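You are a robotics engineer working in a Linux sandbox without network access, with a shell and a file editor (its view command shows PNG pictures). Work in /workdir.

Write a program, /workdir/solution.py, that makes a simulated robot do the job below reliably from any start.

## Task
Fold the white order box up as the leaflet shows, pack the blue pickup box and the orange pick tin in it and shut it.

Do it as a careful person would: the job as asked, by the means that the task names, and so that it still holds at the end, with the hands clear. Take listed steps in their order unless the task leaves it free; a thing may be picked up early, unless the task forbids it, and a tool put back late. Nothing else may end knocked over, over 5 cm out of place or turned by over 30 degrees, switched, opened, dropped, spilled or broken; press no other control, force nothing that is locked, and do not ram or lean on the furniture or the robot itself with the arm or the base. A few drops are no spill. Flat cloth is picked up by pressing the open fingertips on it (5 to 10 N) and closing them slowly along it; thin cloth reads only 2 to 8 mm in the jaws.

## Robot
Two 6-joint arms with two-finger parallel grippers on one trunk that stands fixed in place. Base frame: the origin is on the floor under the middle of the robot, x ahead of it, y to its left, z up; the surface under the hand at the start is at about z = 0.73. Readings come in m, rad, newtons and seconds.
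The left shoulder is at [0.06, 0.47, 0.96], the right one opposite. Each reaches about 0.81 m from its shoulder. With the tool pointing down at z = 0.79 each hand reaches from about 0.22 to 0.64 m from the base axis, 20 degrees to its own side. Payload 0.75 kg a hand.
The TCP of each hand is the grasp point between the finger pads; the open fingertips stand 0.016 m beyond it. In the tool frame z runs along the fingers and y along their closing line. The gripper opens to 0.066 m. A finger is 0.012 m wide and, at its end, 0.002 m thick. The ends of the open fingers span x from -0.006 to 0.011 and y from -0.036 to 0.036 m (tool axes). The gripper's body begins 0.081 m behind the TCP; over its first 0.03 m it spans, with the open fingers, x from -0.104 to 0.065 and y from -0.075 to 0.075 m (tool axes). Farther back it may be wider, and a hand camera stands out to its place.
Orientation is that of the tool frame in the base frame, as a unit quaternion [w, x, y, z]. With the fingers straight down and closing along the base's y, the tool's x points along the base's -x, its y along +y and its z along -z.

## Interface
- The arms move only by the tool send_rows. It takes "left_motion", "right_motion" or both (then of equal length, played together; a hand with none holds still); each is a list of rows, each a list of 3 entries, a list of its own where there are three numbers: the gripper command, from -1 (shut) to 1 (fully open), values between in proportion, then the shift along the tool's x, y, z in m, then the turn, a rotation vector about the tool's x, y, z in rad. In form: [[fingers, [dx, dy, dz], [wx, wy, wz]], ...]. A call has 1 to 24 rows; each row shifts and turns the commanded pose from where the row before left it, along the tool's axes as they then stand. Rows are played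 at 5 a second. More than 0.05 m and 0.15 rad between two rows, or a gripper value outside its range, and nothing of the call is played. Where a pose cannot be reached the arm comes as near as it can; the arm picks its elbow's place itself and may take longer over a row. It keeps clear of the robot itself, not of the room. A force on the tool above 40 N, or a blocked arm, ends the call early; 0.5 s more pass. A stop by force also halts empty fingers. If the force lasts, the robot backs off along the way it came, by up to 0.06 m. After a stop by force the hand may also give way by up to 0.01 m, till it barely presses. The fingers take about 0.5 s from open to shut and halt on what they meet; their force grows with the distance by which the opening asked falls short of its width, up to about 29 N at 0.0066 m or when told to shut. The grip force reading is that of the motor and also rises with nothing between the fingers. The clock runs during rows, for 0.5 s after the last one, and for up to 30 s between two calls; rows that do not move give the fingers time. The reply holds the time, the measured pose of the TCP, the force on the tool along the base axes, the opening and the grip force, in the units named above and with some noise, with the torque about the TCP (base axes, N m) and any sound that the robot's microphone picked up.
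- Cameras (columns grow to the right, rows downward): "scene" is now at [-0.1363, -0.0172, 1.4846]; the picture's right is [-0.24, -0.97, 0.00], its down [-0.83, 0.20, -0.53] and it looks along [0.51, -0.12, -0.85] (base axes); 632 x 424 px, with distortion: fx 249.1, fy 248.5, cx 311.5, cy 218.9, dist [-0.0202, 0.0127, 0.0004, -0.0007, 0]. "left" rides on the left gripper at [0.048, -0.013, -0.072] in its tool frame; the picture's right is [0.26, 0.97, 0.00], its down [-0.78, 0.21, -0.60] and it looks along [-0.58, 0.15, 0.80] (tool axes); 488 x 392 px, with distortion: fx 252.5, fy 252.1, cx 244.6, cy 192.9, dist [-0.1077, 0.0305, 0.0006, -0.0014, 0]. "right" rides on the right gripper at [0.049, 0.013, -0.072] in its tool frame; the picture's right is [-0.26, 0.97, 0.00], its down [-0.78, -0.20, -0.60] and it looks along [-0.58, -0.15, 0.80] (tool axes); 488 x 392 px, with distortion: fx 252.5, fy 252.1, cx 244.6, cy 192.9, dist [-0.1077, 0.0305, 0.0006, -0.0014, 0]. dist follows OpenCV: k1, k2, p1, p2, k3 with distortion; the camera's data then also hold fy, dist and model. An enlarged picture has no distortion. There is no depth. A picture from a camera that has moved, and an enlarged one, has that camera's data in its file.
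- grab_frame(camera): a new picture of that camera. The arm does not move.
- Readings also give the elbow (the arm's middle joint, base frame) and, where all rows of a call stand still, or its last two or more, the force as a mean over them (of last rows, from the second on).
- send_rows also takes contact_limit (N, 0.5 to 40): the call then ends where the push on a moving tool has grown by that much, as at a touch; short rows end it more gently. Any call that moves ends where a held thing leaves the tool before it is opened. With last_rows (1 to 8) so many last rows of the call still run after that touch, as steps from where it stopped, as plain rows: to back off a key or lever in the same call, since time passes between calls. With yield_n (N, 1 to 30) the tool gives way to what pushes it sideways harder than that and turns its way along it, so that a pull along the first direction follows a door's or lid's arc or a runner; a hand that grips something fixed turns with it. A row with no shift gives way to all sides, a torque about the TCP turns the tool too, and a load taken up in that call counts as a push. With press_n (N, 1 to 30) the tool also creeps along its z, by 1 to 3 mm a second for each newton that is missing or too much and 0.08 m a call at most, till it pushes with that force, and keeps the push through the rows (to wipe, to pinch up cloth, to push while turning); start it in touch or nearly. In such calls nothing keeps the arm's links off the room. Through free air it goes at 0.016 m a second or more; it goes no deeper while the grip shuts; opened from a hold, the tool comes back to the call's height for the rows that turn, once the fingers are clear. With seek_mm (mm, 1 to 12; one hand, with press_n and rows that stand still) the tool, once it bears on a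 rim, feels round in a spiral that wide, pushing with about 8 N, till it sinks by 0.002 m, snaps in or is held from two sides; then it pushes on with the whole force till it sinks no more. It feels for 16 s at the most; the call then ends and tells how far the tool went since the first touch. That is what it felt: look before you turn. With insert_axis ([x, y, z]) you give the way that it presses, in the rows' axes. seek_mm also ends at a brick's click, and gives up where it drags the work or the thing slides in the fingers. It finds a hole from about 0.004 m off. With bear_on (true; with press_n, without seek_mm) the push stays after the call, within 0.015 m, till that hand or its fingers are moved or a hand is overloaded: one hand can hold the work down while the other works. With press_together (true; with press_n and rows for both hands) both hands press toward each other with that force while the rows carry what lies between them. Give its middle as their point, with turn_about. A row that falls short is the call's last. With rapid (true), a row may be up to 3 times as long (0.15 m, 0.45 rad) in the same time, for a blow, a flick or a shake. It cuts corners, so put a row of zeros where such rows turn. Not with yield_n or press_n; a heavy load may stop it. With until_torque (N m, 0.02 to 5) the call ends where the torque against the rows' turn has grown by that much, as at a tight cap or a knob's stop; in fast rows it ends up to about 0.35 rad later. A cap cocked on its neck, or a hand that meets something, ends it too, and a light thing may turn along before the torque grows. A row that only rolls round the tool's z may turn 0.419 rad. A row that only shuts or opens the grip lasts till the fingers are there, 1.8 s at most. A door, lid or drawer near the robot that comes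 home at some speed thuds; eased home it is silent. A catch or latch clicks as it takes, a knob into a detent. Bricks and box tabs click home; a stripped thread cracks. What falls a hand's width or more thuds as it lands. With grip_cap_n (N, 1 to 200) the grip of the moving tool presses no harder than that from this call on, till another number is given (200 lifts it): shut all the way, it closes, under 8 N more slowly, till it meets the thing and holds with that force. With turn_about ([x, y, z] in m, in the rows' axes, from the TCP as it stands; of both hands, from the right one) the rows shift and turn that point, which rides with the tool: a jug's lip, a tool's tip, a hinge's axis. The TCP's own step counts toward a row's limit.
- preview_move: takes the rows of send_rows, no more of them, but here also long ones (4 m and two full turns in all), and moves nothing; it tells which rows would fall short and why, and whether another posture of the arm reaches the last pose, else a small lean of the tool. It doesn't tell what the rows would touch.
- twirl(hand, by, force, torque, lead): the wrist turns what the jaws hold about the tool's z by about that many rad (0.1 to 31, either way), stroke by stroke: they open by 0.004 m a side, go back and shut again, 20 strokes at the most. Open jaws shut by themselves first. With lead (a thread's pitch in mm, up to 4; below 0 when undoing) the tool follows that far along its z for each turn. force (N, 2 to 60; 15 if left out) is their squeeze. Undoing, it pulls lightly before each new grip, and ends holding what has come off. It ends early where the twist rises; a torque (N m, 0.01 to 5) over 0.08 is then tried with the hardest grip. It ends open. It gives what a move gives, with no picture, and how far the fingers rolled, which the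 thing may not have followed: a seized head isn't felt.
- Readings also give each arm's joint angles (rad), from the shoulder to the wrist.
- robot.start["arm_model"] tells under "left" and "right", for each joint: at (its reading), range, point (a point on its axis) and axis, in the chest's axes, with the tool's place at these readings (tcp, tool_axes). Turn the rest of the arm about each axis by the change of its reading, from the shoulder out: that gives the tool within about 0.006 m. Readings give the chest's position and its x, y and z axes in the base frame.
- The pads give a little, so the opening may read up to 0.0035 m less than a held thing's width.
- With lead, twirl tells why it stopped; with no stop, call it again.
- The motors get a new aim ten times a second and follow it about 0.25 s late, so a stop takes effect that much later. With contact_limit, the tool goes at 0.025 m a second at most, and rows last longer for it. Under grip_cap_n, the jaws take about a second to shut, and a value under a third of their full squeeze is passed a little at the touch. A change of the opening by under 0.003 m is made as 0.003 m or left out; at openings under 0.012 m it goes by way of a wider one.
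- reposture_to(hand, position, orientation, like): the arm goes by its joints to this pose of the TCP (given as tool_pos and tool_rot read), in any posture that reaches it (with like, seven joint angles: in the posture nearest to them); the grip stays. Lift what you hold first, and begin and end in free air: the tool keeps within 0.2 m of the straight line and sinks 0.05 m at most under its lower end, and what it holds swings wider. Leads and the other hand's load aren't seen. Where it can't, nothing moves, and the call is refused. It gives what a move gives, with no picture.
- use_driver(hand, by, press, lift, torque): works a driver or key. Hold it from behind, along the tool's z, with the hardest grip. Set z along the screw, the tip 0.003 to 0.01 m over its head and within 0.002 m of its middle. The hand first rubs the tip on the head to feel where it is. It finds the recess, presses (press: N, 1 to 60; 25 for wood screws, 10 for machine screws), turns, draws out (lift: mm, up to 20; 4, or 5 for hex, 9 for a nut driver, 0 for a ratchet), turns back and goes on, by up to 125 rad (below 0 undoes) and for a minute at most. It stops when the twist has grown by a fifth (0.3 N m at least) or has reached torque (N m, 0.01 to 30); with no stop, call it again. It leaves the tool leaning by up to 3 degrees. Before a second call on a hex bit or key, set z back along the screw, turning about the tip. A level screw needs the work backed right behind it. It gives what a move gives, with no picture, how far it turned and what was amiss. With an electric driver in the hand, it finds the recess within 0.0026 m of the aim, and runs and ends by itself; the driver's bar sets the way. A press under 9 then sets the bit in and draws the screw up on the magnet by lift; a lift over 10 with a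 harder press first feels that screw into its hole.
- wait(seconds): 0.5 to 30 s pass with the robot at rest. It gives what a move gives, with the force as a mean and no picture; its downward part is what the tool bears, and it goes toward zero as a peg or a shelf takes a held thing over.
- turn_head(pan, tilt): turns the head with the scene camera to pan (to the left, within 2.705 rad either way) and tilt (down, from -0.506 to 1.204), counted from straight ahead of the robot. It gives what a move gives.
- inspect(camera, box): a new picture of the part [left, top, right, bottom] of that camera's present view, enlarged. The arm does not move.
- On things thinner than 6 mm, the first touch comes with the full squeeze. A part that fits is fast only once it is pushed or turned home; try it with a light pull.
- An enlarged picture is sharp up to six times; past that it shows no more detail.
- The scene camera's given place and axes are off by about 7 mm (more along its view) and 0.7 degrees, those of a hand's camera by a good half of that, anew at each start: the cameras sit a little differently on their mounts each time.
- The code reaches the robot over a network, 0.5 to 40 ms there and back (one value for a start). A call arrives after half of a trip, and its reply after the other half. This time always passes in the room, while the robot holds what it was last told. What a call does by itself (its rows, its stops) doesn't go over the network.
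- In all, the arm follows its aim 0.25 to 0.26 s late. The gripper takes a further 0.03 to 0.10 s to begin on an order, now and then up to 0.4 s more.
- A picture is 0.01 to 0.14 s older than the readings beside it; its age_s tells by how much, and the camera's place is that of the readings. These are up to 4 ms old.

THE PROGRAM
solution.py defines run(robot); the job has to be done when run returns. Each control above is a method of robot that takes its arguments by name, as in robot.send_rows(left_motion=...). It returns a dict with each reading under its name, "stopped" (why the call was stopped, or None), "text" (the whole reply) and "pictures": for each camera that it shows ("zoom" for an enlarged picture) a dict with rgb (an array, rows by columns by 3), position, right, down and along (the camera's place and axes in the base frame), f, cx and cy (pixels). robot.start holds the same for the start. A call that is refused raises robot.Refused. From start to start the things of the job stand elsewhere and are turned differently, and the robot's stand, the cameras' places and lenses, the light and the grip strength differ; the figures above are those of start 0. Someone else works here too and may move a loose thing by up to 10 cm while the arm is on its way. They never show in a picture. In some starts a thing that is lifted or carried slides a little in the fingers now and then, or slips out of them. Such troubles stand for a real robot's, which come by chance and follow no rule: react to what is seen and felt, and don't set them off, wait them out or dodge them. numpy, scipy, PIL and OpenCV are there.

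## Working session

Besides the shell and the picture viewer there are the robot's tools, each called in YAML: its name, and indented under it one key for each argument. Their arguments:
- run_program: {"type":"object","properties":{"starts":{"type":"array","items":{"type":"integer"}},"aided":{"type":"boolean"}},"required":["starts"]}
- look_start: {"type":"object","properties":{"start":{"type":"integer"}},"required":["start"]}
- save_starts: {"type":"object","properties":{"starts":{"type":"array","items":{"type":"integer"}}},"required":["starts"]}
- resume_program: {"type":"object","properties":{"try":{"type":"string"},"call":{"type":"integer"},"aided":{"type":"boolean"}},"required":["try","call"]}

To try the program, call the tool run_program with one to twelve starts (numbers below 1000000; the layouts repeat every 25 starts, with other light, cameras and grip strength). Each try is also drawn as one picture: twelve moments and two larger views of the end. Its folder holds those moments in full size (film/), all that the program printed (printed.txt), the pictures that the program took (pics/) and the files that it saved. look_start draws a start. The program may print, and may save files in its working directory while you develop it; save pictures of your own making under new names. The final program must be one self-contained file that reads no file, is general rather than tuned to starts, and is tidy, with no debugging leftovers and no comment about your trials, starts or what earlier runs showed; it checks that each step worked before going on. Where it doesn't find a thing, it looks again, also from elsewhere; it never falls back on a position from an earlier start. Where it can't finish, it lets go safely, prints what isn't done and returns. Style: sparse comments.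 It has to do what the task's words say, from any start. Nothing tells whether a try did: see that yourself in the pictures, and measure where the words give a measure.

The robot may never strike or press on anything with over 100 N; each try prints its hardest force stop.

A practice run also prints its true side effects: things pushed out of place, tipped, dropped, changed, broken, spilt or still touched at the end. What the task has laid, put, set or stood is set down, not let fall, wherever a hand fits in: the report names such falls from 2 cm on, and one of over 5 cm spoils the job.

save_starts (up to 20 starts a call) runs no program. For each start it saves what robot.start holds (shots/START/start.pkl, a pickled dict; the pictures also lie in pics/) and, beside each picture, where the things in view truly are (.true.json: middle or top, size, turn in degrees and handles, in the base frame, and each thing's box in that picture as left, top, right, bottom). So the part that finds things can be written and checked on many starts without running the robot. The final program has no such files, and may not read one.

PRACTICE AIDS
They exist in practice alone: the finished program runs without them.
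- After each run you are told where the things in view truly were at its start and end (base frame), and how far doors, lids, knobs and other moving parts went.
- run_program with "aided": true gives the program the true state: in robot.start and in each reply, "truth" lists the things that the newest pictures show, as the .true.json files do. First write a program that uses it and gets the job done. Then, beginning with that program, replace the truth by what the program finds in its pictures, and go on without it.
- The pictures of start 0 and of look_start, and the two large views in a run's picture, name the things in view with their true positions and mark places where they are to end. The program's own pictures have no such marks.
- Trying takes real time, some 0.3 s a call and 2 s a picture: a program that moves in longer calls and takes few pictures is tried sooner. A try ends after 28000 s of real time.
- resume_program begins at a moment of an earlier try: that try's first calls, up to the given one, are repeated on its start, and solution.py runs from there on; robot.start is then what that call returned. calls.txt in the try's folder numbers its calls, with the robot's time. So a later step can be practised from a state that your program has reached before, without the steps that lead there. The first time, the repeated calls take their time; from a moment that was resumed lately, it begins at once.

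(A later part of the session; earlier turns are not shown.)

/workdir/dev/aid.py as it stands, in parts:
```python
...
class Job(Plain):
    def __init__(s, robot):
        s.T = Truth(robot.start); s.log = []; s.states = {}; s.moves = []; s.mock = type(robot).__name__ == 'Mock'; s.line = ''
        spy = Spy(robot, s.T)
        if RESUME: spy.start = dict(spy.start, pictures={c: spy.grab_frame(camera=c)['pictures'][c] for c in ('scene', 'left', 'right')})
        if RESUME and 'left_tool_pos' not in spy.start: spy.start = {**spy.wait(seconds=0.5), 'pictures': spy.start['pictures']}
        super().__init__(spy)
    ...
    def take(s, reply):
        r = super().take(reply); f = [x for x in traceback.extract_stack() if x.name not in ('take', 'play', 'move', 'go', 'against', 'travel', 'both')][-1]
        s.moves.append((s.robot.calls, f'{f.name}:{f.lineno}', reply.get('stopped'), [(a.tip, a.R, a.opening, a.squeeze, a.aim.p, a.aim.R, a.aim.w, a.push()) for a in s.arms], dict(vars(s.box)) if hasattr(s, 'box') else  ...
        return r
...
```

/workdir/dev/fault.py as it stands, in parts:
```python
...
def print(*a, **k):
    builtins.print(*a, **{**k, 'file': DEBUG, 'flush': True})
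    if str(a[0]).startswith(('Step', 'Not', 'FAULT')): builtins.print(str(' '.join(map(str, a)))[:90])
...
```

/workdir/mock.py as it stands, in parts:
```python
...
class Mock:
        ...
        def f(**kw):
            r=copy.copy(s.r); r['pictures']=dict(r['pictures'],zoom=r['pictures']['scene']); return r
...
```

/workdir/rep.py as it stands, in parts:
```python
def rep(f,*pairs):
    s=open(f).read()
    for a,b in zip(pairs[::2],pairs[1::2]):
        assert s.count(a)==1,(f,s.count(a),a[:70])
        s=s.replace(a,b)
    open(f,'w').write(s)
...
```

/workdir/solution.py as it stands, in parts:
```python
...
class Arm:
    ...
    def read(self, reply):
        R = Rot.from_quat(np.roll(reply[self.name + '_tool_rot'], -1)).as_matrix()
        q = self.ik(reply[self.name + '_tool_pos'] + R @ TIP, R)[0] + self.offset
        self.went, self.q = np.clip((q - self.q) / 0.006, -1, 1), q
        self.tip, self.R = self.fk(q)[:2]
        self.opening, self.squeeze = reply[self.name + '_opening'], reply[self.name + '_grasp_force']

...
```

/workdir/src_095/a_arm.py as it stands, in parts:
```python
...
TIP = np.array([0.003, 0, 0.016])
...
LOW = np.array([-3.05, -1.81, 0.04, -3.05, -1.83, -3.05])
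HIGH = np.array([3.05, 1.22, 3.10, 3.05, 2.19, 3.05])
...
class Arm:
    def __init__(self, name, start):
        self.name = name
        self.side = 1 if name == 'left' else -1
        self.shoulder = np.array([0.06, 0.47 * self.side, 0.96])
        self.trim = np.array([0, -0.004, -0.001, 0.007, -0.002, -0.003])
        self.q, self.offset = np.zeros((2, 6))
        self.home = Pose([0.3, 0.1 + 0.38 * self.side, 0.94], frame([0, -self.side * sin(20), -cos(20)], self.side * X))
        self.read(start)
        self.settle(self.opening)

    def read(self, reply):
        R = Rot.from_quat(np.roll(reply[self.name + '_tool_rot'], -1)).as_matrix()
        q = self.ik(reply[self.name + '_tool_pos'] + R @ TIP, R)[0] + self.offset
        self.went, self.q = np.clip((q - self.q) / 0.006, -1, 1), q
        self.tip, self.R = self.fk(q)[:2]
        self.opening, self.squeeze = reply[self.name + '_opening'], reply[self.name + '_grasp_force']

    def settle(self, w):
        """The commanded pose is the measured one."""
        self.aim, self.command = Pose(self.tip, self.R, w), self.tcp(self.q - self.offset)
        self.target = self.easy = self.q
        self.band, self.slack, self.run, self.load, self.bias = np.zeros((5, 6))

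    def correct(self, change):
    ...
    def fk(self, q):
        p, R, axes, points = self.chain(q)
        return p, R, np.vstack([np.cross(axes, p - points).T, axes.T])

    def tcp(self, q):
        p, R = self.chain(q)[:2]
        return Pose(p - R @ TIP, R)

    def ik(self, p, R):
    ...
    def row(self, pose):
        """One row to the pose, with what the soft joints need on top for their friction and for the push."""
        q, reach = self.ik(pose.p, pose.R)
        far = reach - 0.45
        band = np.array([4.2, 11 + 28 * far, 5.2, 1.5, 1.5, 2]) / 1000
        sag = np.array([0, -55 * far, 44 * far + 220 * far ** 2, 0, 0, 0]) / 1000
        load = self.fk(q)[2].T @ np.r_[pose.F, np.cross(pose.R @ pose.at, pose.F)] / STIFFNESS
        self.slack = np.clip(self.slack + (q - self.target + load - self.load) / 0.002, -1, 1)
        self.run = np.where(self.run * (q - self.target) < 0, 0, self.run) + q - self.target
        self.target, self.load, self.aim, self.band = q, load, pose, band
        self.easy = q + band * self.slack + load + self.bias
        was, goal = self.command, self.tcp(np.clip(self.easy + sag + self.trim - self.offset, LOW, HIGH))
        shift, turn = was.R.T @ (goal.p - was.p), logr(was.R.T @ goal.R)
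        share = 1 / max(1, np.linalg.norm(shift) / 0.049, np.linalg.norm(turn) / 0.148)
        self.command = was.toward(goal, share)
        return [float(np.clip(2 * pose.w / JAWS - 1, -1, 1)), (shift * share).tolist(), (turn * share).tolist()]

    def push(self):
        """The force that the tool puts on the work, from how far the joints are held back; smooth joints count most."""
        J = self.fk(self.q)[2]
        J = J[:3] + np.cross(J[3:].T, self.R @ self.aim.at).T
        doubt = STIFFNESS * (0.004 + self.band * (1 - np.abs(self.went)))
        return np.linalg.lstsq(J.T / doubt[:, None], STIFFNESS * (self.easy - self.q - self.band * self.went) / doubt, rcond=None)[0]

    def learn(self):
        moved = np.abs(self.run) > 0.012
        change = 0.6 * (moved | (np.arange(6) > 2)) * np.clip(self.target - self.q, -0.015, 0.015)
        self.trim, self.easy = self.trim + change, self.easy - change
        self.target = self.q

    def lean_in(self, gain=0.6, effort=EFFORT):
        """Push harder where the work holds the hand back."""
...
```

View /workdir/v/m.png

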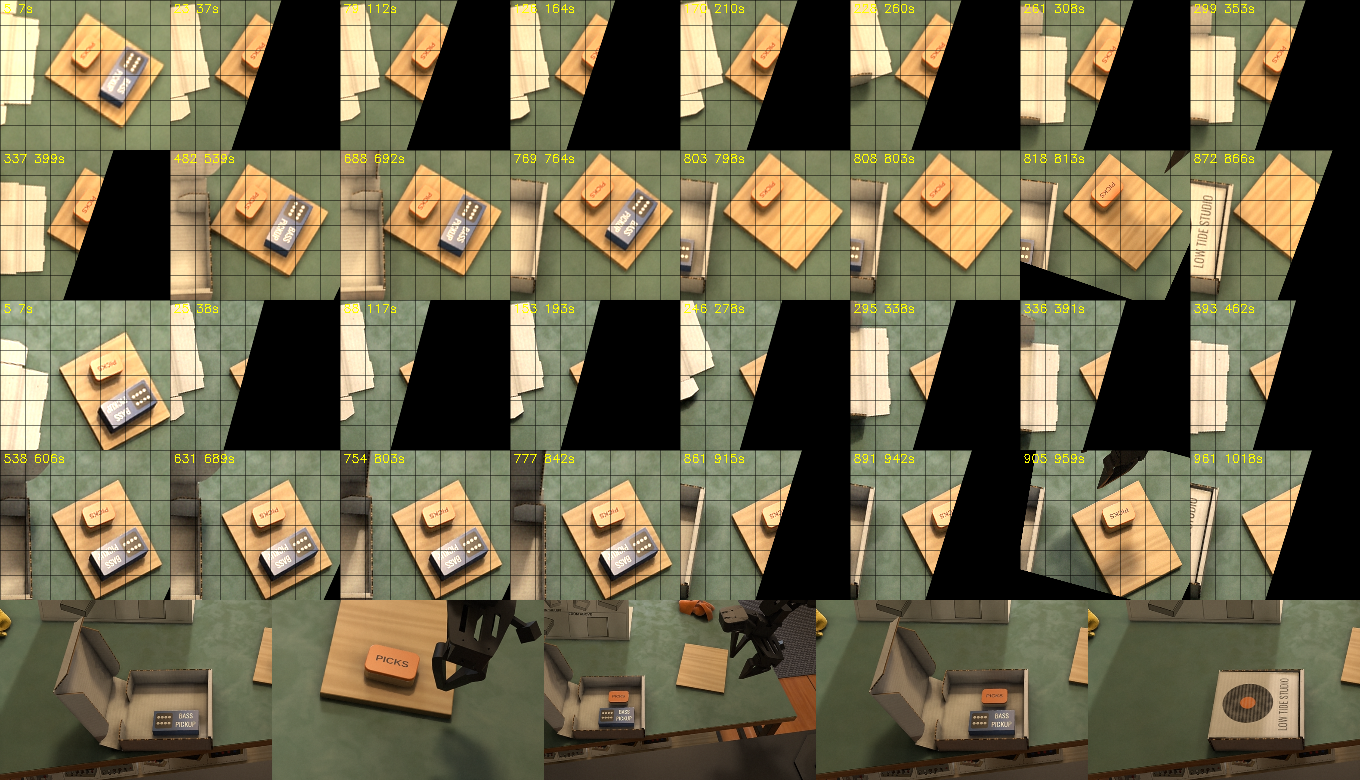

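```bash
cd /workdir && cp solution.py v/sol_096.py && cat mock.py | head -60; python - <<'E'
import ast,collections
t=ast.parse(open('solution.py').read())
A=collections.Counter(n.attr for n in ast.walk(t) if isinstance(n,ast.Attribute) and isinstance(n.ctx,ast.Load))
for c in t.body:
    if isinstance(c,ast.ClassDef):
        print(c.name,[f.name for f in c.body if isinstance(f,ast.FunctionDef) and not A[f.name] and f.name!='__init__'],end='; ')
print({n.attr for n in ast.walk(t) if isinstance(n,ast.Attribute) and isinstance(n.ctx,ast.Store)}-set(A))
E
grep -n "push()" dev/*.py *.py | grep -v "^solution" | cut -c1-80
```

```text
import sys,pickle,json,runpy,copy,numpy as np,types,traceback
lib=types.SimpleNamespace(**runpy.run_path('src/a_arm.py'))
SEEN=set()
def where(): return [f'{f.name}:{f.lineno}' for f in traceback.extract_stack() if 'solution' in f.filename and f.name not in('move','go','against','run','travel','play','f','attempt','until','work')]
DENSE=np.array([[x,y,z] for xs,y0,zs in (((-22,0,22),75,(-97,-124)),((48,65),22,(-86,-108)),((-50,-77,-104),30,(-121,-156)),((-35,0,35),35,(-150,-183,-216,-250)),((-15,15),20,(-40,)),((0,),2,(0,))) for x in xs for y in np.linspace(-y0,y0,2+y0//20) for z in zs])/1000
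class Mock:
    class Refused(Exception): pass
    def __init__(s,n):
        s.start=pickle.load(open(f'shots/{n}/start.pkl','rb')); T={}
        for c in ['scene','left','right']:
            for x in json.load(open(f'shots/{n}/pics/000_{c}.true.json'))['things']: T[x['name']]=x
        s.start['truth']=list(T.values()); s.r=copy.deepcopy(s.start); s.A={h:lib.Arm(h,s.start) for h in('left','right')}; s.n=0
        for a in s.A.values(): a.c=(a.command.p,a.R)
    def send_rows(s,**kw):
        s.n+=1
        for i in range(max(len(v) for k,v in kw.items() if 'motion' in k)):
            for h,a in s.A.items():
                if h+'_motion' not in kw: continue
                p,R=a.c; g,d,w=kw[h+'_motion'][i]
                if np.linalg.norm(d)>0.05 or np.linalg.norm(w)>0.15: print('\nTOOFAR',h,s.n,np.round(d,3),np.round(w,3))
                p=p+R@d; R=R@lib.rotv(w); s.r[h+'_opening']=max((g+1)*0.033,0.0045 if "take_front" not in str(where()) or h=="left" else 0.008, 0.047*("pack" in str(where()))); s.r[h+"_grasp_force"]=20
                P=lib.Pose(p+R@lib.TIP,R); q,re=a.ik(P.p,P.R)
                if (a.room([P])<-0.15 and (re>0.6 or q[1]>1.2 or q[4]<0.15 or re<0.59)) and (h,s.n) not in SEEN:
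                    SEEN.add((h,s.n)); hull=P.p+lib.HULL@P.R.T
                    print('\nUNREACH',h,s.n,where(),p.round(3),'reach %.3f plate %.3f'%(re,np.maximum(hull[:,0]-0.205,hull[:,2]-0.84).min()),q.round(1))
                a.c=(p,R); s.r[h+'_tool_pos']=list(p); s.r[h+'_tool_rot']=list(np.roll(lib.Rot.from_matrix(R).as_quat(),1))
            A,B=[a.c[0]+(DENSE+[0,0,0.016])@a.c[1].T for a in s.A.values()]
            gap=np.linalg.norm(A[:,None]-B[None],axis=2).min()
            if gap<0.03 and ('g',s.n) not in SEEN: SEEN.add(('g',s.n)); print('\nUNR HANDS',s.n,where(),round(gap,3))
        return dict(s.r, text="heard: click")
    def preview_move(s,**kw): return {"text":"ok"}
    def __getattr__(s,k):
        def f(**kw):
            r=copy.copy(s.r); r['pictures']=dict(r['pictures'],zoom=r['pictures']['scene']); return r
        return f
run=runpy.run_path('solution.py')['run']
for n in eval(sys.argv[1]) if not sys.argv[1].isdigit() else [int(sys.argv[1])]:
    print('\nUNR == start',n); SEEN.clear(); run(Mock(n))
Failed []; Pose []; Arm ['push']; Motion []; Box []; View []; Edges []; Item []; Camera []; Eyes []; Crease []; Tray []; Lid []; Job []; set()
dev/aid.py:64:        s.moves.append((s.robot.calls, f'{f.name}:{f.lineno}', rep
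dev/g2.py:7:        b = j.look(); F = arm.push()
dev/g2.py:9:        print(tag, f"{b.angles[name]} {c.felt(arm).round(1)} F{np.ro
dev/g3.py:9:        b = j.look(); F = arm.push()
dev/g4.py:16:        b = j.look(); F = arm.push(); d = (arm.tip + arm.R @ arm.ai
dev/g5.py:9:        b = j.look(); F = arm.push()
dev/job.py:20:        if c: F = arm.push(); t = f"{c.name} {b.angles.get(c.name)
dev/steps.py:126:            self.note('%s w%.1f N%.0f z%.1f Fz%.0f' % (tag, arm
```

```bash
cd /workdir && cat > v/hash.py <<'E'
import re,sys,hashlib
src=open('mock.py').read().replace("        s.n+=1\n","        s.n+=1; H.update(repr(kw).encode())\n")
sys.argv=['mock.py','10']; H=hashlib.md5(); exec(src,{'H':H,'__name__':'m'}); print('\nHASH',H.hexdigest())
E
sh mk.sh && python v/hash.py 2>&1 | grep -E "HASH|Not done|Err"
cat > v/p.py <<'E'
from rep import *
s=open('src/a_arm.py').read()
a,b=s.index("    def push(self):"),s.index("    def learn(self):")
open('src/a_arm.py','w').write(s[:a]+s[b:])
rep('src/a_arm.py',
"""        q = self.ik(reply[self.name + '_tool_pos'] + R @ TIP, R)[0] + self.offset
        self.went, self.q = np.clip((q - self.q) / 0.006, -1, 1), q
        self.tip, self.R = self.fk(q)[:2]
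""","""        self.q = self.ik(reply[self.name + '_tool_pos'] + R @ TIP, R)[0] + self.offset
        self.tip, self.R = self.fk(self.q)[:2]
""",
"        self.q, self.offset = np.zeros((2, 6))\n","        self.offset = np.zeros(6)\n",
"""        self.target = self.easy = self.q
        self.band, self.slack, self.run, self.load, self.bias = np.zeros((5, 6))
""","""        self.target = self.q
        self.slack, self.run, self.load, self.bias = np.zeros((4, 6))
""",
"""        self.target, self.load, self.aim, self.band = q, load, pose, band
        self.easy = q + band * self.slack + load + self.bias
        was, goal = self.command, self.tcp(np.clip(self.easy + sag + self.trim - self.offset, LOW, HIGH))
""","""        self.target, self.load, self.aim = q, load, pose
        asked = q + band * self.slack + load + self.bias + sag + self.trim
        was, goal = self.command, self.tcp(np.clip(asked - self.offset, LOW, HIGH))
""",
"""        change = 0.6 * (moved | (np.arange(6) > 2)) * np.clip(self.target - self.q, -0.015, 0.015)
        self.trim, self.easy = self.trim + change, self.easy - change
""","""        self.trim = self.trim + 0.6 * (moved | (np.arange(6) > 2)) * np.clip(self.target - self.q, -0.015, 0.015)
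""")
rep('dev/aid.py',"a.aim.w, a.push())","a.aim.w, a.aim.F)")
E
PYTHONPATH=. python v/p.py && sh mk.sh && python v/hash.py 2>&1 | grep -E "HASH|Not done|Err"; rm -f log.pkl state.pkl
sh mk.sh final && python -m py_compile solution.py && diff v/sol_096.py solution.py; rm -rf src_097; cp -r src src_097
```

```text
HASH 56c08832ece6c132fd7c326d623b5d88
HASH 56c08832ece6c132fd7c326d623b5d88
91c91
<         self.q, self.offset = np.zeros((2, 6))
---
>         self.offset = np.zeros(6)
98,100c98,99
<         q = self.ik(reply[self.name + '_tool_pos'] + R @ TIP, R)[0] + self.offset
<         self.went, self.q = np.clip((q - self.q) / 0.006, -1, 1), q
<         self.tip, self.R = self.fk(q)[:2]
---
>         self.q = self.ik(reply[self.name + '_tool_pos'] + R @ TIP, R)[0] + self.offset
>         self.tip, self.R = self.fk(self.q)[:2]
106,107c105,106
<         self.target = self.easy = self.q
<         self.band, self.slack, self.run, self.load, self.bias = np.zeros((5, 6))
---
>         self.target = self.q
>         self.slack, self.run, self.load, self.bias = np.zeros((4, 6))
166,168c165,167
<         self.target, self.load, self.aim, self.band = q, load, pose, band
<         self.easy = q + band * self.slack + load + self.bias
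<         was, goal = self.command, self.tcp(np.clip(self.easy + sag + self.trim - self.offset, LOW, HIGH))
---
>         self.target, self.load, self.aim = q, load, pose
>         asked = q + band * self.slack + load + self.bias + sag + self.trim
>         was, goal = self.command, self.tcp(np.clip(asked - self.offset, LOW, HIGH))
174,180d172
<     def push(self):
<         """The force that the tool puts on the work, from how far the joints are held back; smooth joints count most."""
<         J = self.fk(self.q)[2]
<         J = J[:3] + np.cross(J[3:].T, self.R @ self.aim.at).T
<         doubt = STIFFNESS * (0.004 + self.band * (1 - np.abs(self.went)))
<         return np.linalg.lstsq(J.T / doubt[:, None], STIFFNESS * (self.easy - self.q - self.band * self.went) / doubt, rcond=None)[0]
< 
183,184c175
<         change = 0.6 * (moved | (np.arange(6) > 2)) * np.clip(self.target - self.q, -0.015, 0.015)
<         self.trim, self.easy = self.trim + change, self.easy - change
---
>         self.trim = self.trim + 0.6 * (moved | (np.arange(6) > 2)) * np.clip(self.target - self.q, -0.015, 0.015)
```

run_program:
  starts: [134,135,137,140,143,149,155,161,166,172]
  aided: false

```text
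start 134: the program ran to its end; ended at 906 s after 855 calls; force stops 0; side effects: none; picture: runs/097_start134/film.png
truly, at the start (base frame, m): white order box middle [0.464, 0.083, 0.731], turned -8.0 degrees; blue pickup box middle [0.602, -0.294, 0.749], turned -150.0 degrees; white order box inside top [0.465, 0.085, 0.733], turned -8.0 degrees; orange pick tin middle [0.563, -0.217, 0.747], turned -158.0 degrees; white order box left side middle [0.349, 0.099, 0.731], turned to 0.0 degrees (shut 90.0, open 0.0); white order box left front ear middle [0.332, -0.022, 0.731], turned to -0.0 degrees (shut 90.0, open 0.0); white order box left back ear middle [0.365, 0.219, 0.731], turned to 0.0 degrees (shut 90.0, open 0.0); white order box front wall middle [0.448, -0.038, 0.731], turned to -0.0 degrees (shut 90.0, open 0.0); white order box back wall middle [0.481, 0.204, 0.731], turned to -0.0 degrees (shut 90.0, open 0.0); white order box inner wall middle [0.44, -0.093, 0.731], turned to 0.0 degrees (shut 90.0, open 0.0); white order box wall top middle [0.444, -0.066, 0.731], turned to -0.0 degrees (shut 90.0, open 0.0); white order box right side middle [0.58, 0.067, 0.731], turned to 0.0 degrees (shut 90.0, open 0.0); white order box left lid wing middle [0.392, 0.337, 0.731], turned to 0.0 degrees (shut 90.0, open 0.0); order board middle [0.583, -0.257, 0.734], turned -153.0 degrees; white order box right front ear middle [0.563, -0.054, 0.731], turned to -0.0 degrees (shut 90.0, open 0.0); white order box right back ear middle [0.596, 0.187, 0.731], turned to 0.0 degrees (shut 90.0, open 0.0)
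truly, at the end (base frame, m): white order box wall top middle [0.369, -0.062, 0.782], turned to 80.1 degrees (shut 90.0, open 0.0); white order box front wall middle [0.368, -0.065, 0.757], turned to 89.5 degrees (shut 90.0, open 0.0); white order box inner wall middle [0.37, -0.058, 0.758], turned to 98.9 degrees (shut 90.0, open 0.0); white order box left front ear middle [0.308, -0.05, 0.757], turned to 89.6 degrees (shut 90.0, open 0.0); white order box lid flap middle [0.37, -0.054, 0.754], turned to 85.4 degrees (shut 90.0, open 0.0); order board middle [0.583, -0.257, 0.734], turned -153.0 degrees; white order box lid middle [0.388, 0.037, 0.778], turned to 94.4 degrees (shut 90.0, open 0.0); white order box left side middle [0.297, 0.048, 0.757], turned to 89.6 degrees (shut 90.0, open 0.0); white order box left lid wing middle [0.307, 0.05, 0.759], turned to 102.7 degrees (shut 90.0, open 0.0); white order box right side middle [0.477, 0.012, 0.757], turned to 89.6 degrees (shut 90.0, open 0.0); white order box right lid wing middle [0.469, 0.018, 0.759], turned to 102.4 degrees (shut 90.0, open 0.0); white order box back wall middle [0.406, 0.126, 0.757], turned to 87.7 degrees (shut 90.0, open 0.0)
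truly, parts that move: white order box left side turns from 90 (shut) to 0 (open) degrees: 0 at the start, 0 to 134.3 on the way, 89.6 at the end; white order box left front ear turns from 90 (shut) to 0 (open) degrees: -0 at the start, -1.4 to 168.4 on the way, 89.6 at the end; white order box left back ear turns from 90 (shut) to 0 (open) degrees: 0 at the start, -0.3 to 166.8 on the way, 89.8 at the end; white order box front wall turns from 90 (shut) to 0 (open) degrees: -0 at the start, -0 to 90.5 on the way, 89.5 at the end; white order box back wall turns from 90 (shut) to 0 (open) degrees: -0 at the start, -2.9 to 90.5 on the way, 87.7 at the end; white order box inner wall turns from 90 (shut) to 0 (open) degrees: 0 at the start, 0 to 111.2 on the way, 98.9 at the end; white order box wall top turns from 90 (shut) to 0 (open) degrees: -0 at the start, -0.1 to 84.4 on the way, 80.1 at the end; white order box right side turns from 90 (shut) to 0 (open) degrees: 0 at the start, 0 to 134.8 on the way, 89.6 at the end

start 135: the program ran to its end; ended at 976 s after 920 calls; force stops 0; side effects: none; picture: runs/097_start135/film.png
truly, at the start (base frame, m): white order box middle [0.447, 0.113, 0.731], turned 2.0 degrees; blue pickup box middle [0.499, -0.257, 0.749], turned -179.0 degrees; white order box inside top [0.447, 0.115, 0.733], turned 2.0 degrees; orange pick tin middle [0.501, -0.17, 0.747], turned 173.0 degrees; white order box left side middle [0.33, 0.109, 0.731], turned to 0.0 degrees (shut 90.0, open 0.0); white order box left front ear middle [0.335, -0.013, 0.731], turned to -0.0 degrees (shut 90.0, open 0.0); white order box left back ear middle [0.326, 0.23, 0.731], turned to 0.0 degrees (shut 90.0, open 0.0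); white order box inner wall middle [0.453, -0.065, 0.731], turned to 0.0 degrees (shut 90.0, open 0.0); white order box wall top middle [0.452, -0.037, 0.731], turned to -0.0 degrees (shut 90.0, open 0.0); white order box front wall middle [0.451, -0.009, 0.731], turned to -0.0 degrees (shut 90.0, open 0.0); white order box back wall middle [0.443, 0.235, 0.731], turned to -0.0 degrees (shut 90.0, open 0.0); order board middle [0.5, -0.215, 0.734], turned 178.0 degrees; white order box right side middle [0.564, 0.117, 0.731], turned to 0.0 degrees (shut 90.0, open 0.0); white order box right front ear middle [0.568, -0.005, 0.731], turned to -0.0 degrees (shut 90.0, open 0.0); white order box left lid wing middle [0.332, 0.351, 0.731], turned to 0.0 degrees (shut 90.0, open 0.0); white order box right back ear middle [0.559, 0.238, 0.731], turned to 0.0 degrees (shut 90.0, open 0.0)
truly, at the end (base frame, m): white order box middle [0.379, 0.024, 0.731], turned -9.0 degrees; white order box wall top middle [0.364, -0.068, 0.782], turned to 88.3 degrees (shut 90.0, open 0.0); white order box front wall middle [0.363, -0.071, 0.757], turned to 89.4 degrees (shut 90.0, open 0.0); white order box left front ear middle [0.302, -0.058, 0.757], turned to 89.6 degrees (shut 90.0, open 0.0); white order box inner wall middle [0.365, -0.064, 0.757], turned to 90.9 degrees (shut 90.0, open 0.0); order board middle [0.5, -0.215, 0.734], turned 178.0 degrees; white order box lid flap middle [0.365, -0.06, 0.754], turned to 85.3 degrees (shut 90.0, open 0.0); white order box lid middle [0.38, 0.031, 0.778], turned to 94.4 degrees (shut 90.0, open 0.0); white order box left side middle [0.288, 0.039, 0.757], turned to 89.6 degrees (shut 90.0, open 0.0); white order box left lid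 wing middle [0.298, 0.042, 0.759], turned to 102.7 degrees (shut 90.0, open 0.0); white order box right lid wing middle [0.461, 0.015, 0.759], turned to 102.6 degrees (shut 90.0, open 0.0); white order box right side middle [0.469, 0.01, 0.757], turned to 89.6 degrees (shut 90.0, open 0.0); white order box back wall middle [0.394, 0.121, 0.757], turned to 87.7 degrees (shut 90.0, open 0.0)
truly, parts that move: white order box left side turns from 90 (shut) to 0 (open) degrees: 0 at the start, 0 to 139.2 on the way, 89.6 at the end; white order box left front ear turns from 90 (shut) to 0 (open) degrees: -0 at the start, -8.6 to 164.6 on the way, 89.6 at the end; white order box left back ear turns from 90 (shut) to 0 (open) degrees: 0 at the start, -8.6 to 168.1 on the way, 89.5 at the end; white order box inner wall turns from 90 (shut) to 0 (open) degrees: 0 at the start, 0 to 110 on the way, 90.9 at the end; white order box wall top turns from 90 (shut) to 0 (open) degrees: -0 at the start, -0.1 to 98.1 on the way, 88.3 at the end; white order box front wall turns from 90 (shut) to 0 (open) degrees: -0 at the start, -0 to 90.5 on the way, 89.4 at the end; white order box back wall turns from 90 (shut) to 0 (open) degrees: -0 at the start, -2.8 to 90.5 on the way, 87.7 at the end; white order box right side turns from 90 (shut) to 0 (open) degrees: 0 at the start, 0 to 134.9 on the way, 89.6 at the end

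start 137: the program ran to its end; ended at 920 s after 865 calls; force stops 0; side effects: none; picture: runs/097_start137/film.png
truly, at the start (base frame, m): white order box middle [0.404, 0.08, 0.731], turned 20.0 degrees; blue pickup box middle [0.461, -0.291, 0.749], turned 123.0 degrees; white order box inside top [0.404, 0.081, 0.733], turned 20.0 degrees; orange pick tin middle [0.536, -0.248, 0.747], turned 115.0 degrees; white order box left side middle [0.295, 0.04, 0.731], turned to 0.0 degrees (shut 90.0, open 0.0); white order box back wall middle [0.362, 0.194, 0.731], turned to -0.0 degrees (shut 90.0, open 0.0); white order box left back ear middle [0.253, 0.154, 0.731], turned to 0.0 degrees (shut 90.0, open 0.0); white order box front wall middle [0.446, -0.035, 0.731], turned to -0.0 degrees (shut 90.0, open 0.0); white order box left front ear middle [0.337, -0.075, 0.731], turned to -0.0 degrees (shut 90.0, open 0.0); white order box right side middle [0.514, 0.12, 0.731], turned to 0.0 degrees (shut 90.0, open 0.0); white order box right back ear middle [0.472, 0.234, 0.731], turned to 0.0 degrees (shut 90.0, open 0.0); white order box wall top middle [0.456, -0.061, 0.731], turned to -0.0 degrees (shut 90.0, open 0.0); white order box lid middle [0.322, 0.304, 0.731], turned to -0.0 degrees (shut 90.0, open 0.0); white order box left lid wing middle [0.221, 0.27, 0.731], turned to 0.0 degrees (shut 90.0, open 0.0); white order box inner wall middle [0.465, -0.088, 0.731], turned to 0.0 degrees (shut 90.0, open 0.0); white order box right front ear middle [0.556, 0.005, 0.731], turned to -0.0 degrees (shut 90.0, open 0.0)
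truly, at the end (base frame, m): white order box middle [0.38, 0.033, 0.731], turned -8.0 degrees; white order box wall top middle [0.367, -0.059, 0.782], turned to 85.7 degrees (shut 90.0, open 0.0); order board middle [0.497, -0.27, 0.734], turned 120.0 degrees; white order box front wall middle [0.366, -0.063, 0.757], turned to 89.4 degrees (shut 90.0, open 0.0); white order box left front ear middle [0.305, -0.05, 0.757], turned to 89.6 degrees (shut 90.0, open 0.0); white order box inner wall middle [0.367, -0.055, 0.757], turned to 93.4 degrees (shut 90.0, open 0.0); white order box lid flap middle [0.368, -0.051, 0.754], turned to 85.4 degrees (shut 90.0, open 0.0); white order box lid middle [0.381, 0.04, 0.778], turned to 94.4 degrees (shut 90.0, open 0.0); white order box left side middle [0.289, 0.046, 0.757], turned to 89.6 degrees (shut 90.0, open 0.0); white order box left lid wing middle [0.299, 0.049, 0.759], turned to 102.7 degrees (shut 90.0, open 0.0); white order box right lid wing middle [0.463, 0.026, 0.759], turned to 102.6 degrees (shut 90.0, open 0.0); white order box right side middle [0.471, 0.02, 0.757], turned to 89.6 degrees (shut 90.0, open 0.0); white order box back wall middle [0.394, 0.13, 0.757], turned to 87.7 degrees (shut 90.0, open 0.0)
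truly, parts that move: white order box left side turns from 90 (shut) to 0 (open) degrees: 0 at the start, 0 to 134.7 on the way, 89.6 at the end; white order box back wall turns from 90 (shut) to 0 (open) degrees: -0 at the start, -2.8 to 90.5 on the way, 87.7 at the end; white order box left back ear turns from 90 (shut) to 0 (open) degrees: 0 at the start, -1 to 169.2 on the way, 89.5 at the end; white order box front wall turns from 90 (shut) to 0 (open) degrees: -0 at the start, -0 to 90.5 on the way, 89.4 at the end; white order box left front ear turns from 90 (shut) to 0 (open) degrees: -0 at the start, -1.4 to 164.8 on the way, 89.6 at the end; white order box right side turns from 90 (shut) to 0 (open) degrees: 0 at the start, 0 to 134.7 on the way, 89.6 at the end; white order box right back ear turns from 90 (shut) to 0 (open) degrees: 0 at the start, -1 to 166.7 on the way, 89.7 at the end; white order box wall top turns from 90 (shut) to 0 (open) degrees: -0 at the start, -0.1 to 98 on the way, 85.7 at the end

start 140: the program ran to its end; ended at 945 s after 900 calls; force stops 0; side effects: none; picture: runs/097_start140/film.png
truly, at the start (base frame, m): white order box middle [0.453, 0.127, 0.731], turned -6.0 degrees; blue pickup box middle [0.388, -0.248, 0.749], turned 149.0 degrees; white order box inside top [0.453, 0.129, 0.733], turned -6.0 degrees; orange pick tin middle [0.437, -0.176, 0.747], turned 141.0 degrees; white order box left side middle [0.337, 0.139, 0.731], turned to 0.0 degrees (shut 90.0, open 0.0); white order box left front ear middle [0.325, 0.017, 0.731], turned to -0.0 degrees (shut 90.0, open 0.0); white order box front wall middle [0.441, 0.006, 0.731], turned to -0.0 degrees (shut 90.0, open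 0.0); white order box wall top middle [0.438, -0.022, 0.731], turned to -0.0 degrees (shut 90.0, open 0.0); order board middle [0.412, -0.213, 0.734], turned 146.0 degrees; white order box left back ear middle [0.349, 0.259, 0.731], turned to 0.0 degrees (shut 90.0, open 0.0); white order box inner wall middle [0.436, -0.05, 0.731], turned to 0.0 degrees (shut 90.0, open 0.0); white order box back wall middle [0.465, 0.249, 0.731], turned to -0.0 degrees (shut 90.0, open 0.0); white order box right side middle [0.569, 0.116, 0.731], turned to 0.0 degrees (shut 90.0, open 0.0); white order box right front ear middle [0.557, -0.006, 0.731], turned to -0.0 degrees (shut 90.0, open 0.0); white order box right back ear middle [0.58, 0.237, 0.731], turned to 0.0 degrees (shut 90.0, open 0.0); white order box left lid wing middle [0.37, 0.378, 0.731], turned to 0.0 degrees (shut 90.0, open 0.0)
truly, at the end (base frame, m): white order box middle [0.378, 0.031, 0.731], turned -9.0 degrees; order board middle [0.415, -0.21, 0.734], turned 149.0 degrees; white order box wall top middle [0.363, -0.061, 0.782], turned to 88.0 degrees (shut 90.0, open 0.0); white order box front wall middle [0.363, -0.065, 0.757], turned to 89.4 degrees (shut 90.0, open 0.0); white order box left front ear middle [0.302, -0.051, 0.757], turned to 89.6 degrees (shut 90.0, open 0.0); white order box inner wall middle [0.364, -0.058, 0.757], turned to 91.2 degrees (shut 90.0, open 0.0); white order box lid flap middle [0.364, -0.053, 0.754], turned to 85.3 degrees (shut 90.0, open 0.0); white order box lid middle [0.379, 0.038, 0.778], turned to 94.4 degrees (shut 90.0, open 0.0); white order box left side middle [0.288, 0.046, 0.757], turned to 89.6 degrees (shut 90.0, open 0.0); white order box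 left lid wing middle [0.297, 0.049, 0.759], turned to 102.7 degrees (shut 90.0, open 0.0); white order box right side middle [0.469, 0.016, 0.757], turned to 89.6 degrees (shut 90.0, open 0.0); white order box right lid wing middle [0.461, 0.022, 0.759], turned to 102.6 degrees (shut 90.0, open 0.0); white order box back wall middle [0.394, 0.127, 0.757], turned to 87.7 degrees (shut 90.0, open 0.0)
truly, parts that move: white order box left side turns from 90 (shut) to 0 (open) degrees: 0 at the start, 0 to 134.8 on the way, 89.6 at the end; white order box left front ear turns from 90 (shut) to 0 (open) degrees: -0 at the start, -1.4 to 163.8 on the way, 89.6 at the end; white order box front wall turns from 90 (shut) to 0 (open) degrees: -0 at the start, -0 to 90.6 on the way, 89.4 at the end; white order box wall top turns from 90 (shut) to 0 (open) degrees: -0 at the start, -0.1 to 98.5 on the way, 88 at the end; white order box left back ear turns from 90 (shut) to 0 (open) degrees: 0 at the start, -1.3 to 166.3 on the way, 89.5 at the end; white order box inner wall turns from 90 (shut) to 0 (open) degrees: 0 at the start, 0 to 110.2 on the way, 91.2 at the end; white order box back wall turns from 90 (shut) to 0 (open) degrees: -0 at the start, -3.1 to 90.5 on the way, 87.7 at the end; white order box right side turns from 90 (shut) to 0 (open) degrees: 0 at the start, 0 to 135 on the way, 89.6 at the end

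start 143: the program ran to its end; ended at 963 s after 922 calls; force stops 0; side effects: none; picture: runs/097_start143/film.png
truly, at the start (base frame, m): white order box middle [0.374, 0.107, 0.731], turned -21.0 degrees; blue pickup box middle [0.51, -0.252, 0.749], turned -117.0 degrees; white order box inside top [0.375, 0.109, 0.733], turned -21.0 degrees; orange pick tin middle [0.435, -0.209, 0.747], turned -125.0 degrees; order board middle [0.474, -0.231, 0.734], turned -120.0 degrees; white order box left side middle [0.266, 0.149, 0.731], turned to 0.0 degrees (shut 90.0, open 0.0); white order box front wall middle [0.33, -0.007, 0.731], turned to -0.0 degrees (shut 90.0, open 0.0); white order box inner wall middle [0.31, -0.059, 0.731], turned to 0.0 degrees (shut 90.0, open 0.0); white order box back wall middle [0.418, 0.22, 0.731], turned to -0.0 degrees (shut 90.0, open 0.0); white order box left front ear middle [0.221, 0.035, 0.731], turned to -0.0 degrees (shut 90.0, open 0.0); white order box right front ear middle [0.438, -0.049, 0.731], turned to -0.0 degrees (shut 90.0, open 0.0); white order box wall top middle [0.32, -0.033, 0.731], turned to -0.0 degrees (shut 90.0, open 0.0); white order box left back ear middle [0.31, 0.262, 0.731], turned to 0.0 degrees (shut 90.0, open 0.0); white order box right side middle [0.483, 0.065, 0.731], turned to 0.0 degrees (shut 90.0, open 0.0); white order box right back ear middle [0.527, 0.178, 0.731], turned to 0.0 degrees (shut 90.0, open 0.0); white order box lid middle [0.461, 0.329, 0.731], turned to 0.0 degrees (shut 90.0, open 0.0)
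truly, at the end (base frame, m): white order box middle [0.382, 0.03, 0.731], turned -10.0 degrees; order board middle [0.474, -0.231, 0.734], turned -120.0 degrees; white order box wall top middle [0.365, -0.062, 0.782], turned to 87.2 degrees (shut 90.0, open 0.0); white order box front wall middle [0.365, -0.065, 0.757], turned to 89.4 degrees (shut 90.0, open 0.0); white order box left front ear middle [0.304, -0.05, 0.757], turned to 89.6 degrees (shut 90.0, open 0.0); white order box inner wall middle [0.366, -0.058, 0.757], turned to 92.0 degrees (shut 90.0, open 0.0); white order box lid flap middle [0.367, -0.053, 0.754], turned to 85.4 degrees (shut 90.0, open 0.0); white order box lid middle [0.383, 0.037, 0.778], turned to 94.4 degrees (shut 90.0, open 0.0); white order box left side middle [0.292, 0.047, 0.757], turned to 89.6 degrees (shut 90.0, open 0.0); white order box left lid wing middle [0.302, 0.049, 0.759], turned to 102.7 degrees (shut 90.0, open 0.0); white order box right lid wing middle [0.464, 0.02, 0.759], turned to 102.6 degrees (shut 90.0, open 0.0); white order box right side middle [0.472, 0.014, 0.757], turned to 89.6 degrees (shut 90.0, open 0.0); white order box back wall middle [0.4, 0.126, 0.757], turned to 87.7 degrees (shut 90.0, open 0.0)
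truly, parts that move: white order box left side turns from 90 (shut) to 0 (open) degrees: 0 at the start, 0 to 139.7 on the way, 89.6 at the end; white order box front wall turns from 90 (shut) to 0 (open) degrees: -0 at the start, -0 to 90.5 on the way, 89.4 at the end; white order box inner wall turns from 90 (shut) to 0 (open) degrees: 0 at the start, 0 to 110.1 on the way, 92 at the end; white order box back wall turns from 90 (shut) to 0 (open) degrees: -0 at the start, -2.8 to 90.5 on the way, 87.7 at the end; white order box left front ear turns from 90 (shut) to 0 (open) degrees: -0 at the start, -9.8 to 165.7 on the way, 89.6 at the end; white order box right front ear turns from 90 (shut) to 0 (open) degrees: -0 at the start, -1 to 168.9 on the way, 89.6 at the end; white order box wall top turns from 90 (shut) to 0 (open) degrees: -0 at the start, -0.1 to 98.5 on the way, 87.2 at the end; white order box left back ear turns from 90 (shut) to 0 (open) degrees: 0 at the start, -9.8 to 167.8 on the way, 89.6 at the end

start 149: the program ran to its end; ended at 926 s after 895 calls; force stops 0; side effects: none; picture: runs/097_start149/film.png
truly, at the start (base frame, m): white order box middle [0.432, 0.08, 0.731], turned 7.0 degrees; blue pickup box middle [0.514, -0.272, 0.749], turned 134.0 degrees; white order box inside top [0.432, 0.081, 0.733], turned 7.0 degrees; orange pick tin middle [0.58, -0.215, 0.747], turned 126.0 degrees; white order box left side middle [0.316, 0.067, 0.731], turned to 0.0 degrees (shut 90.0, open 0.0); white order box left back ear middle [0.303, 0.187, 0.731], turned to 0.0 degrees (shut 90.0, open 0.0); white order box back wall middle [0.419, 0.201, 0.731], turned to -0.0 degrees (shut 90.0, open 0.0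); white order box left front ear middle [0.33, -0.055, 0.731], turned to -0.0 degrees (shut 90.0, open 0.0); white order box front wall middle [0.446, -0.041, 0.731], turned to -0.0 degrees (shut 90.0, open 0.0); white order box inner wall middle [0.453, -0.097, 0.731], turned to 0.0 degrees (shut 90.0, open 0.0); white order box wall top middle [0.449, -0.069, 0.731], turned to -0.0 degrees (shut 90.0, open 0.0); white order box left lid wing middle [0.299, 0.308, 0.731], turned to 0.0 degrees (shut 90.0, open 0.0); white order box right side middle [0.548, 0.093, 0.731], turned to 0.0 degrees (shut 90.0, open 0.0); order board middle [0.546, -0.244, 0.734], turned 131.0 degrees; white order box lid middle [0.405, 0.317, 0.731], turned to 0.0 degrees (shut 90.0, open 0.0); white order box right back ear middle [0.534, 0.213, 0.731], turned to 0.0 degrees (shut 90.0, open 0.0)
truly, at the end (base frame, m): white order box middle [0.386, 0.037, 0.731], turned -9.0 degrees; white order box wall top middle [0.372, -0.056, 0.782], turned to 86.9 degrees (shut 90.0, open 0.0); white order box front wall middle [0.371, -0.059, 0.757], turned to 89.4 degrees (shut 90.0, open 0.0); white order box left front ear middle [0.31, -0.046, 0.757], turned to 89.6 degrees (shut 90.0, open 0.0); white order box inner wall middle [0.372, -0.052, 0.757], turned to 92.2 degrees (shut 90.0, open 0.0); white order box lid flap middle [0.373, -0.047, 0.754], turned to 85.4 degrees (shut 90.0, open 0.0); order board middle [0.546, -0.245, 0.734], turned 131.0 degrees; white order box lid middle [0.387, 0.044, 0.778], turned to 94.4 degrees (shut 90.0, open 0.0); white order box left side middle [0.295, 0.051, 0.757], turned to 89.6 degrees (shut 90.0, open 0.0); white order box left lid wing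 middle [0.305, 0.054, 0.759], turned to 102.7 degrees (shut 90.0, open 0.0); white order box right lid wing middle [0.468, 0.029, 0.759], turned to 102.6 degrees (shut 90.0, open 0.0); white order box right side middle [0.477, 0.023, 0.757], turned to 89.6 degrees (shut 90.0, open 0.0); white order box back wall middle [0.401, 0.133, 0.757], turned to 87.7 degrees (shut 90.0, open 0.0)
truly, parts that move: white order box left side turns from 90 (shut) to 0 (open) degrees: 0 at the start, 0 to 139.1 on the way, 89.6 at the end; white order box left back ear turns from 90 (shut) to 0 (open) degrees: 0 at the start, -7.7 to 168.9 on the way, 89.6 at the end; white order box back wall turns from 90 (shut) to 0 (open) degrees: -0 at the start, -3.6 to 90.5 on the way, 87.7 at the end; white order box left front ear turns from 90 (shut) to 0 (open) degrees: -0 at the start, -7.7 to 168 on the way, 89.6 at the end; white order box front wall turns from 90 (shut) to 0 (open) degrees: -0 at the start, -0 to 90.5 on the way, 89.4 at the end; white order box inner wall turns from 90 (shut) to 0 (open) degrees: 0 at the start, 0 to 110.8 on the way, 92.2 at the end; white order box wall top turns from 90 (shut) to 0 (open) degrees: -0 at the start, -0.1 to 98.2 on the way, 86.9 at the end; white order box left lid wing turns from 90 (shut) to 0 (open) degrees: 0 at the start, 0 to 172 on the way, 102.7 at the end

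start 155: the program ran to its end; ended at 948 s after 931 calls; force stops 0; side effects: none; picture: runs/097_start155/film.png
truly, at the start (base frame, m): white order box middle [0.374, 0.094, 0.731], turned -9.0 degrees; blue pickup box middle [0.348, -0.271, 0.749], turned 121.0 degrees; white order box inside top [0.375, 0.095, 0.733], turned -9.0 degrees; orange pick tin middle [0.425, -0.23, 0.747], turned 113.0 degrees; white order box left side middle [0.259, 0.112, 0.731], turned to 0.0 degrees (shut 90.0, open 0.0); white order box front wall middle [0.355, -0.027, 0.731], turned to -0.0 degrees (shut 90.0, open 0.0); order board middle [0.385, -0.251, 0.734], turned 118.0 degrees; white order box wall top middle [0.35, -0.055, 0.731], turned to -0.0 degrees (shut 90.0, open 0.0); white order box left front ear middle [0.24, -0.009, 0.731], turned to -0.0 degrees (shut 90.0, open 0.0); white order box right side middle [0.49, 0.075, 0.731], turned to 0.0 degrees (shut 90.0, open 0.0); white order box back wall middle [0.394, 0.214, 0.731], turned to -0.0 degrees (shut 90.0, open 0.0); white order box inner wall middle [0.346, -0.082, 0.731], turned to 0.0 degrees (shut 90.0, open 0.0); white order box left back ear middle [0.279, 0.232, 0.731], turned to 0.0 degrees (shut 90.0, open 0.0); white order box right front ear middle [0.47, -0.046, 0.731], turned to -0.0 degrees (shut 90.0, open 0.0); white order box right back ear middle [0.509, 0.195, 0.731], turned to 0.0 degrees (shut 90.0, open 0.0); white order box lid middle [0.413, 0.329, 0.731], turned to 0.0 degrees (shut 90.0, open 0.0)
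truly, at the end (base frame, m): white order box middle [0.382, 0.037, 0.731], turned -9.0 degrees; order board middle [0.391, -0.236, 0.734], turned 117.0 degrees; white order box wall top middle [0.368, -0.055, 0.782], turned to 89.0 degrees (shut 90.0, open 0.0); white order box front wall middle [0.367, -0.059, 0.757], turned to 89.4 degrees (shut 90.0, open 0.0); white order box left front ear middle [0.306, -0.046, 0.757], turned to 89.6 degrees (shut 90.0, open 0.0); white order box inner wall middle [0.368, -0.052, 0.757], turned to 90.2 degrees (shut 90.0, open 0.0); white order box lid flap middle [0.369, -0.047, 0.754], turned to 85.4 degrees (shut 90.0, open 0.0); white order box lid middle [0.383, 0.044, 0.778], turned to 94.4 degrees (shut 90.0, open 0.0); white order box left side middle [0.291, 0.051, 0.757], turned to 89.6 degrees (shut 90.0, open 0.0); white order box left lid wing middle [0.301, 0.054, 0.759], turned to 102.7 degrees (shut 90.0, open 0.0); white order box right side middle [0.473, 0.023, 0.757], turned to 89.6 degrees (shut 90.0, open 0.0); white order box right lid wing middle [0.464, 0.029, 0.759], turned to 102.6 degrees (shut 90.0, open 0.0); white order box back wall middle [0.397, 0.134, 0.757], turned to 87.7 degrees (shut 90.0, open 0.0)
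truly, parts that move: white order box left side turns from 90 (shut) to 0 (open) degrees: 0 at the start, 0 to 140.5 on the way, 89.6 at the end; white order box front wall turns from 90 (shut) to 0 (open) degrees: -0 at the start, -0 to 90.5 on the way, 89.4 at the end; white order box wall top turns from 90 (shut) to 0 (open) degrees: -0 at the start, -0.1 to 98.3 on the way, 89 at the end; white order box left front ear turns from 90 (shut) to 0 (open) degrees: -0 at the start, -11.9 to 161.9 on the way, 89.6 at the end; white order box right side turns from 90 (shut) to 0 (open) degrees: 0 at the start, 0 to 134.8 on the way, 89.6 at the end; white order box back wall turns from 90 (shut) to 0 (open) degrees: -0 at the start, -3.6 to 90.5 on the way, 87.7 at the end; white order box inner wall turns from 90 (shut) to 0 (open) degrees: 0 at the start, 0 to 110.1 on the way, 90.2 at the end; white order box left back ear turns from 90 (shut) to 0 (open) degrees: 0 at the start, -11.9 to 165.3 on the way, 89.4 at the end

start 161: the program ran to its end; ended at 950 s after 897 calls; force stops 0; side effects: none; picture: runs/097_start161/film.png
truly, at the start (base frame, m): white order box middle [0.395, 0.106, 0.731], turned 29.0 degrees; blue pickup box middle [0.658, -0.183, 0.749], turned -162.0 degrees; white order box inside top [0.394, 0.107, 0.733], turned 29.0 degrees; orange pick tin middle [0.636, -0.099, 0.747], turned -170.0 degrees; white order box left side middle [0.293, 0.05, 0.731], turned to 0.0 degrees (shut 90.0, open 0.0); white order box back wall middle [0.336, 0.212, 0.731], turned to -0.0 degrees (shut 90.0, open 0.0); white order box left back ear middle [0.235, 0.156, 0.731], turned to 0.0 degrees (shut 90.0, open 0.0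); white order box front wall middle [0.453, -0.001, 0.731], turned to -0.0 degrees (shut 90.0, open 0.0); white order box right side middle [0.497, 0.162, 0.731], turned to 0.0 degrees (shut 90.0, open 0.0); white order box left front ear middle [0.351, -0.058, 0.731], turned to -0.0 degrees (shut 90.0, open 0.0); white order box right back ear middle [0.439, 0.268, 0.731], turned to 0.0 degrees (shut 90.0, open 0.0); white order box wall top middle [0.467, -0.026, 0.731], turned to -0.0 degrees (shut 90.0, open 0.0); white order box lid middle [0.281, 0.315, 0.731], turned to 0.0 degrees (shut 90.0, open 0.0); white order box left lid wing middle [0.185, 0.266, 0.731], turned to 0.0 degrees (shut 90.0, open 0.0); white order box inner wall middle [0.48, -0.051, 0.731], turned to 0.0 degrees (shut 90.0, open 0.0); white order box right front ear middle [0.556, 0.054, 0.731], turned to -0.0 degrees (shut 90.0, open 0.0)
truly, at the end (base frame, m): white order box middle [0.386, 0.036, 0.731], turned -10.0 degrees; yellow band t-shirt middle [0.276, 0.65, 0.765], its own corners (two of the hem, then the upper outer ends) [[0.33, 0.59, 0.732], [0.264, 0.63, 0.731], [0.334, 0.731, 0.731], [0.268, 0.555, 0.733]], the middle of its top edge [0.249, 0.752, 0.732], 17% lying open; white order box wall top middle [0.371, -0.056, 0.782], turned to 89.0 degrees (shut 90.0, open 0.0); white order box front wall middle [0.37, -0.06, 0.757], turned to 89.4 degrees (shut 90.0, open 0.0); white order box left front ear middle [0.309, -0.046, 0.757], turned to 89.6 degrees (shut 90.0, open 0.0); white order box inner wall middle [0.371, -0.053, 0.757], turned to 90.2 degrees (shut 90.0, open 0.0); white order box lid flap middle [0.372, -0.048, 0.754], turned to 85.4 degrees (shut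 90.0, open 0.0); white order box lid middle [0.388, 0.043, 0.778], turned to 94.4 degrees (shut 90.0, open 0.0); white order box left side middle [0.296, 0.051, 0.757], turned to 89.6 degrees (shut 90.0, open 0.0); white order box left lid wing middle [0.306, 0.054, 0.759], turned to 102.6 degrees (shut 90.0, open 0.0); white order box right lid wing middle [0.469, 0.026, 0.759], turned to 102.6 degrees (shut 90.0, open 0.0); white order box right side middle [0.477, 0.02, 0.757], turned to 89.6 degrees (shut 90.0, open 0.0); order box leaflet middle [0.68, 0.379, 0.863], turned -59.0 degrees; white order box back wall middle [0.403, 0.132, 0.757], turned to 87.7 degrees (shut 90.0, open 0.0); order board middle [0.647, -0.146, 0.734], turned -164.0 degrees
truly, parts that move: white order box left side turns from 90 (shut) to 0 (open) degrees: 0 at the start, 0 to 143 on the way, 89.6 at the end; white order box back wall turns from 90 (shut) to 0 (open) degrees: -0 at the start, -3.9 to 90.5 on the way, 87.7 at the end; white order box left back ear turns from 90 (shut) to 0 (open) degrees: 0 at the start, -17.2 to 167.1 on the way, 89.5 at the end; white order box front wall turns from 90 (shut) to 0 (open) degrees: -0 at the start, -0 to 90.5 on the way, 89.4 at the end; white order box right side turns from 90 (shut) to 0 (open) degrees: 0 at the start, 0 to 136.1 on the way, 89.6 at the end; white order box left front ear turns from 90 (shut) to 0 (open) degrees: -0 at the start, -17.2 to 164.8 on the way, 89.6 at the end; white order box right back ear turns from 90 (shut) to 0 (open) degrees: 0 at the start, -2.8 to 167.5 on the way, 89.6 at the end; white order box wall top turns from 90 (shut) to 0 (open) degrees: -0 at the start, -0.1 to 97.8 on the way, 89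 at the end

start 166: the program ran to its end; ended at 970 s after 926 calls; force stops 0; side effects: none; picture: runs/097_start166/film.png
truly, at the start (base frame, m): white order box middle [0.442, 0.045, 0.731], turned -3.0 degrees; blue pickup box middle [0.517, -0.267, 0.749], turned 10.0 degrees; white order box inside top [0.442, 0.046, 0.733], turned -3.0 degrees; orange pick tin middle [0.528, -0.353, 0.747], turned 2.0 degrees; order board middle [0.522, -0.308, 0.734], turned 7.0 degrees; white order box left side middle [0.325, 0.051, 0.731], turned to 0.0 degrees (shut 90.0, open 0.0); white order box left back ear middle [0.331, 0.172, 0.731], turned to 0.0 degrees (shut 90.0, open 0.0); white order box back wall middle [0.447, 0.166, 0.731], turned to -0.0 degrees (shut 90.0, open 0.0); white order box left front ear middle [0.319, -0.072, 0.731], turned to -0.0 degrees (shut 90.0, open 0.0); white order box front wall middle [0.436, -0.077, 0.731], turned to -0.0 degrees (shut 90.0, open 0.0); white order box inner wall middle [0.433, -0.133, 0.731], turned to 0.0 degrees (shut 90.0, open 0.0); white order box wall top middle [0.434, -0.105, 0.731], turned to -0.0 degrees (shut 90.0, open 0.0); white order box right side middle [0.558, 0.039, 0.731], turned to 0.0 degrees (shut 90.0, open 0.0); white order box left lid wing middle [0.347, 0.291, 0.731], turned to 0.0 degrees (shut 90.0, open 0.0); white order box right back ear middle [0.564, 0.16, 0.731], turned to 0.0 degrees (shut 90.0, open 0.0); white order box lid middle [0.453, 0.283, 0.731], turned to 0.0 degrees (shut 90.0, open 0.0)
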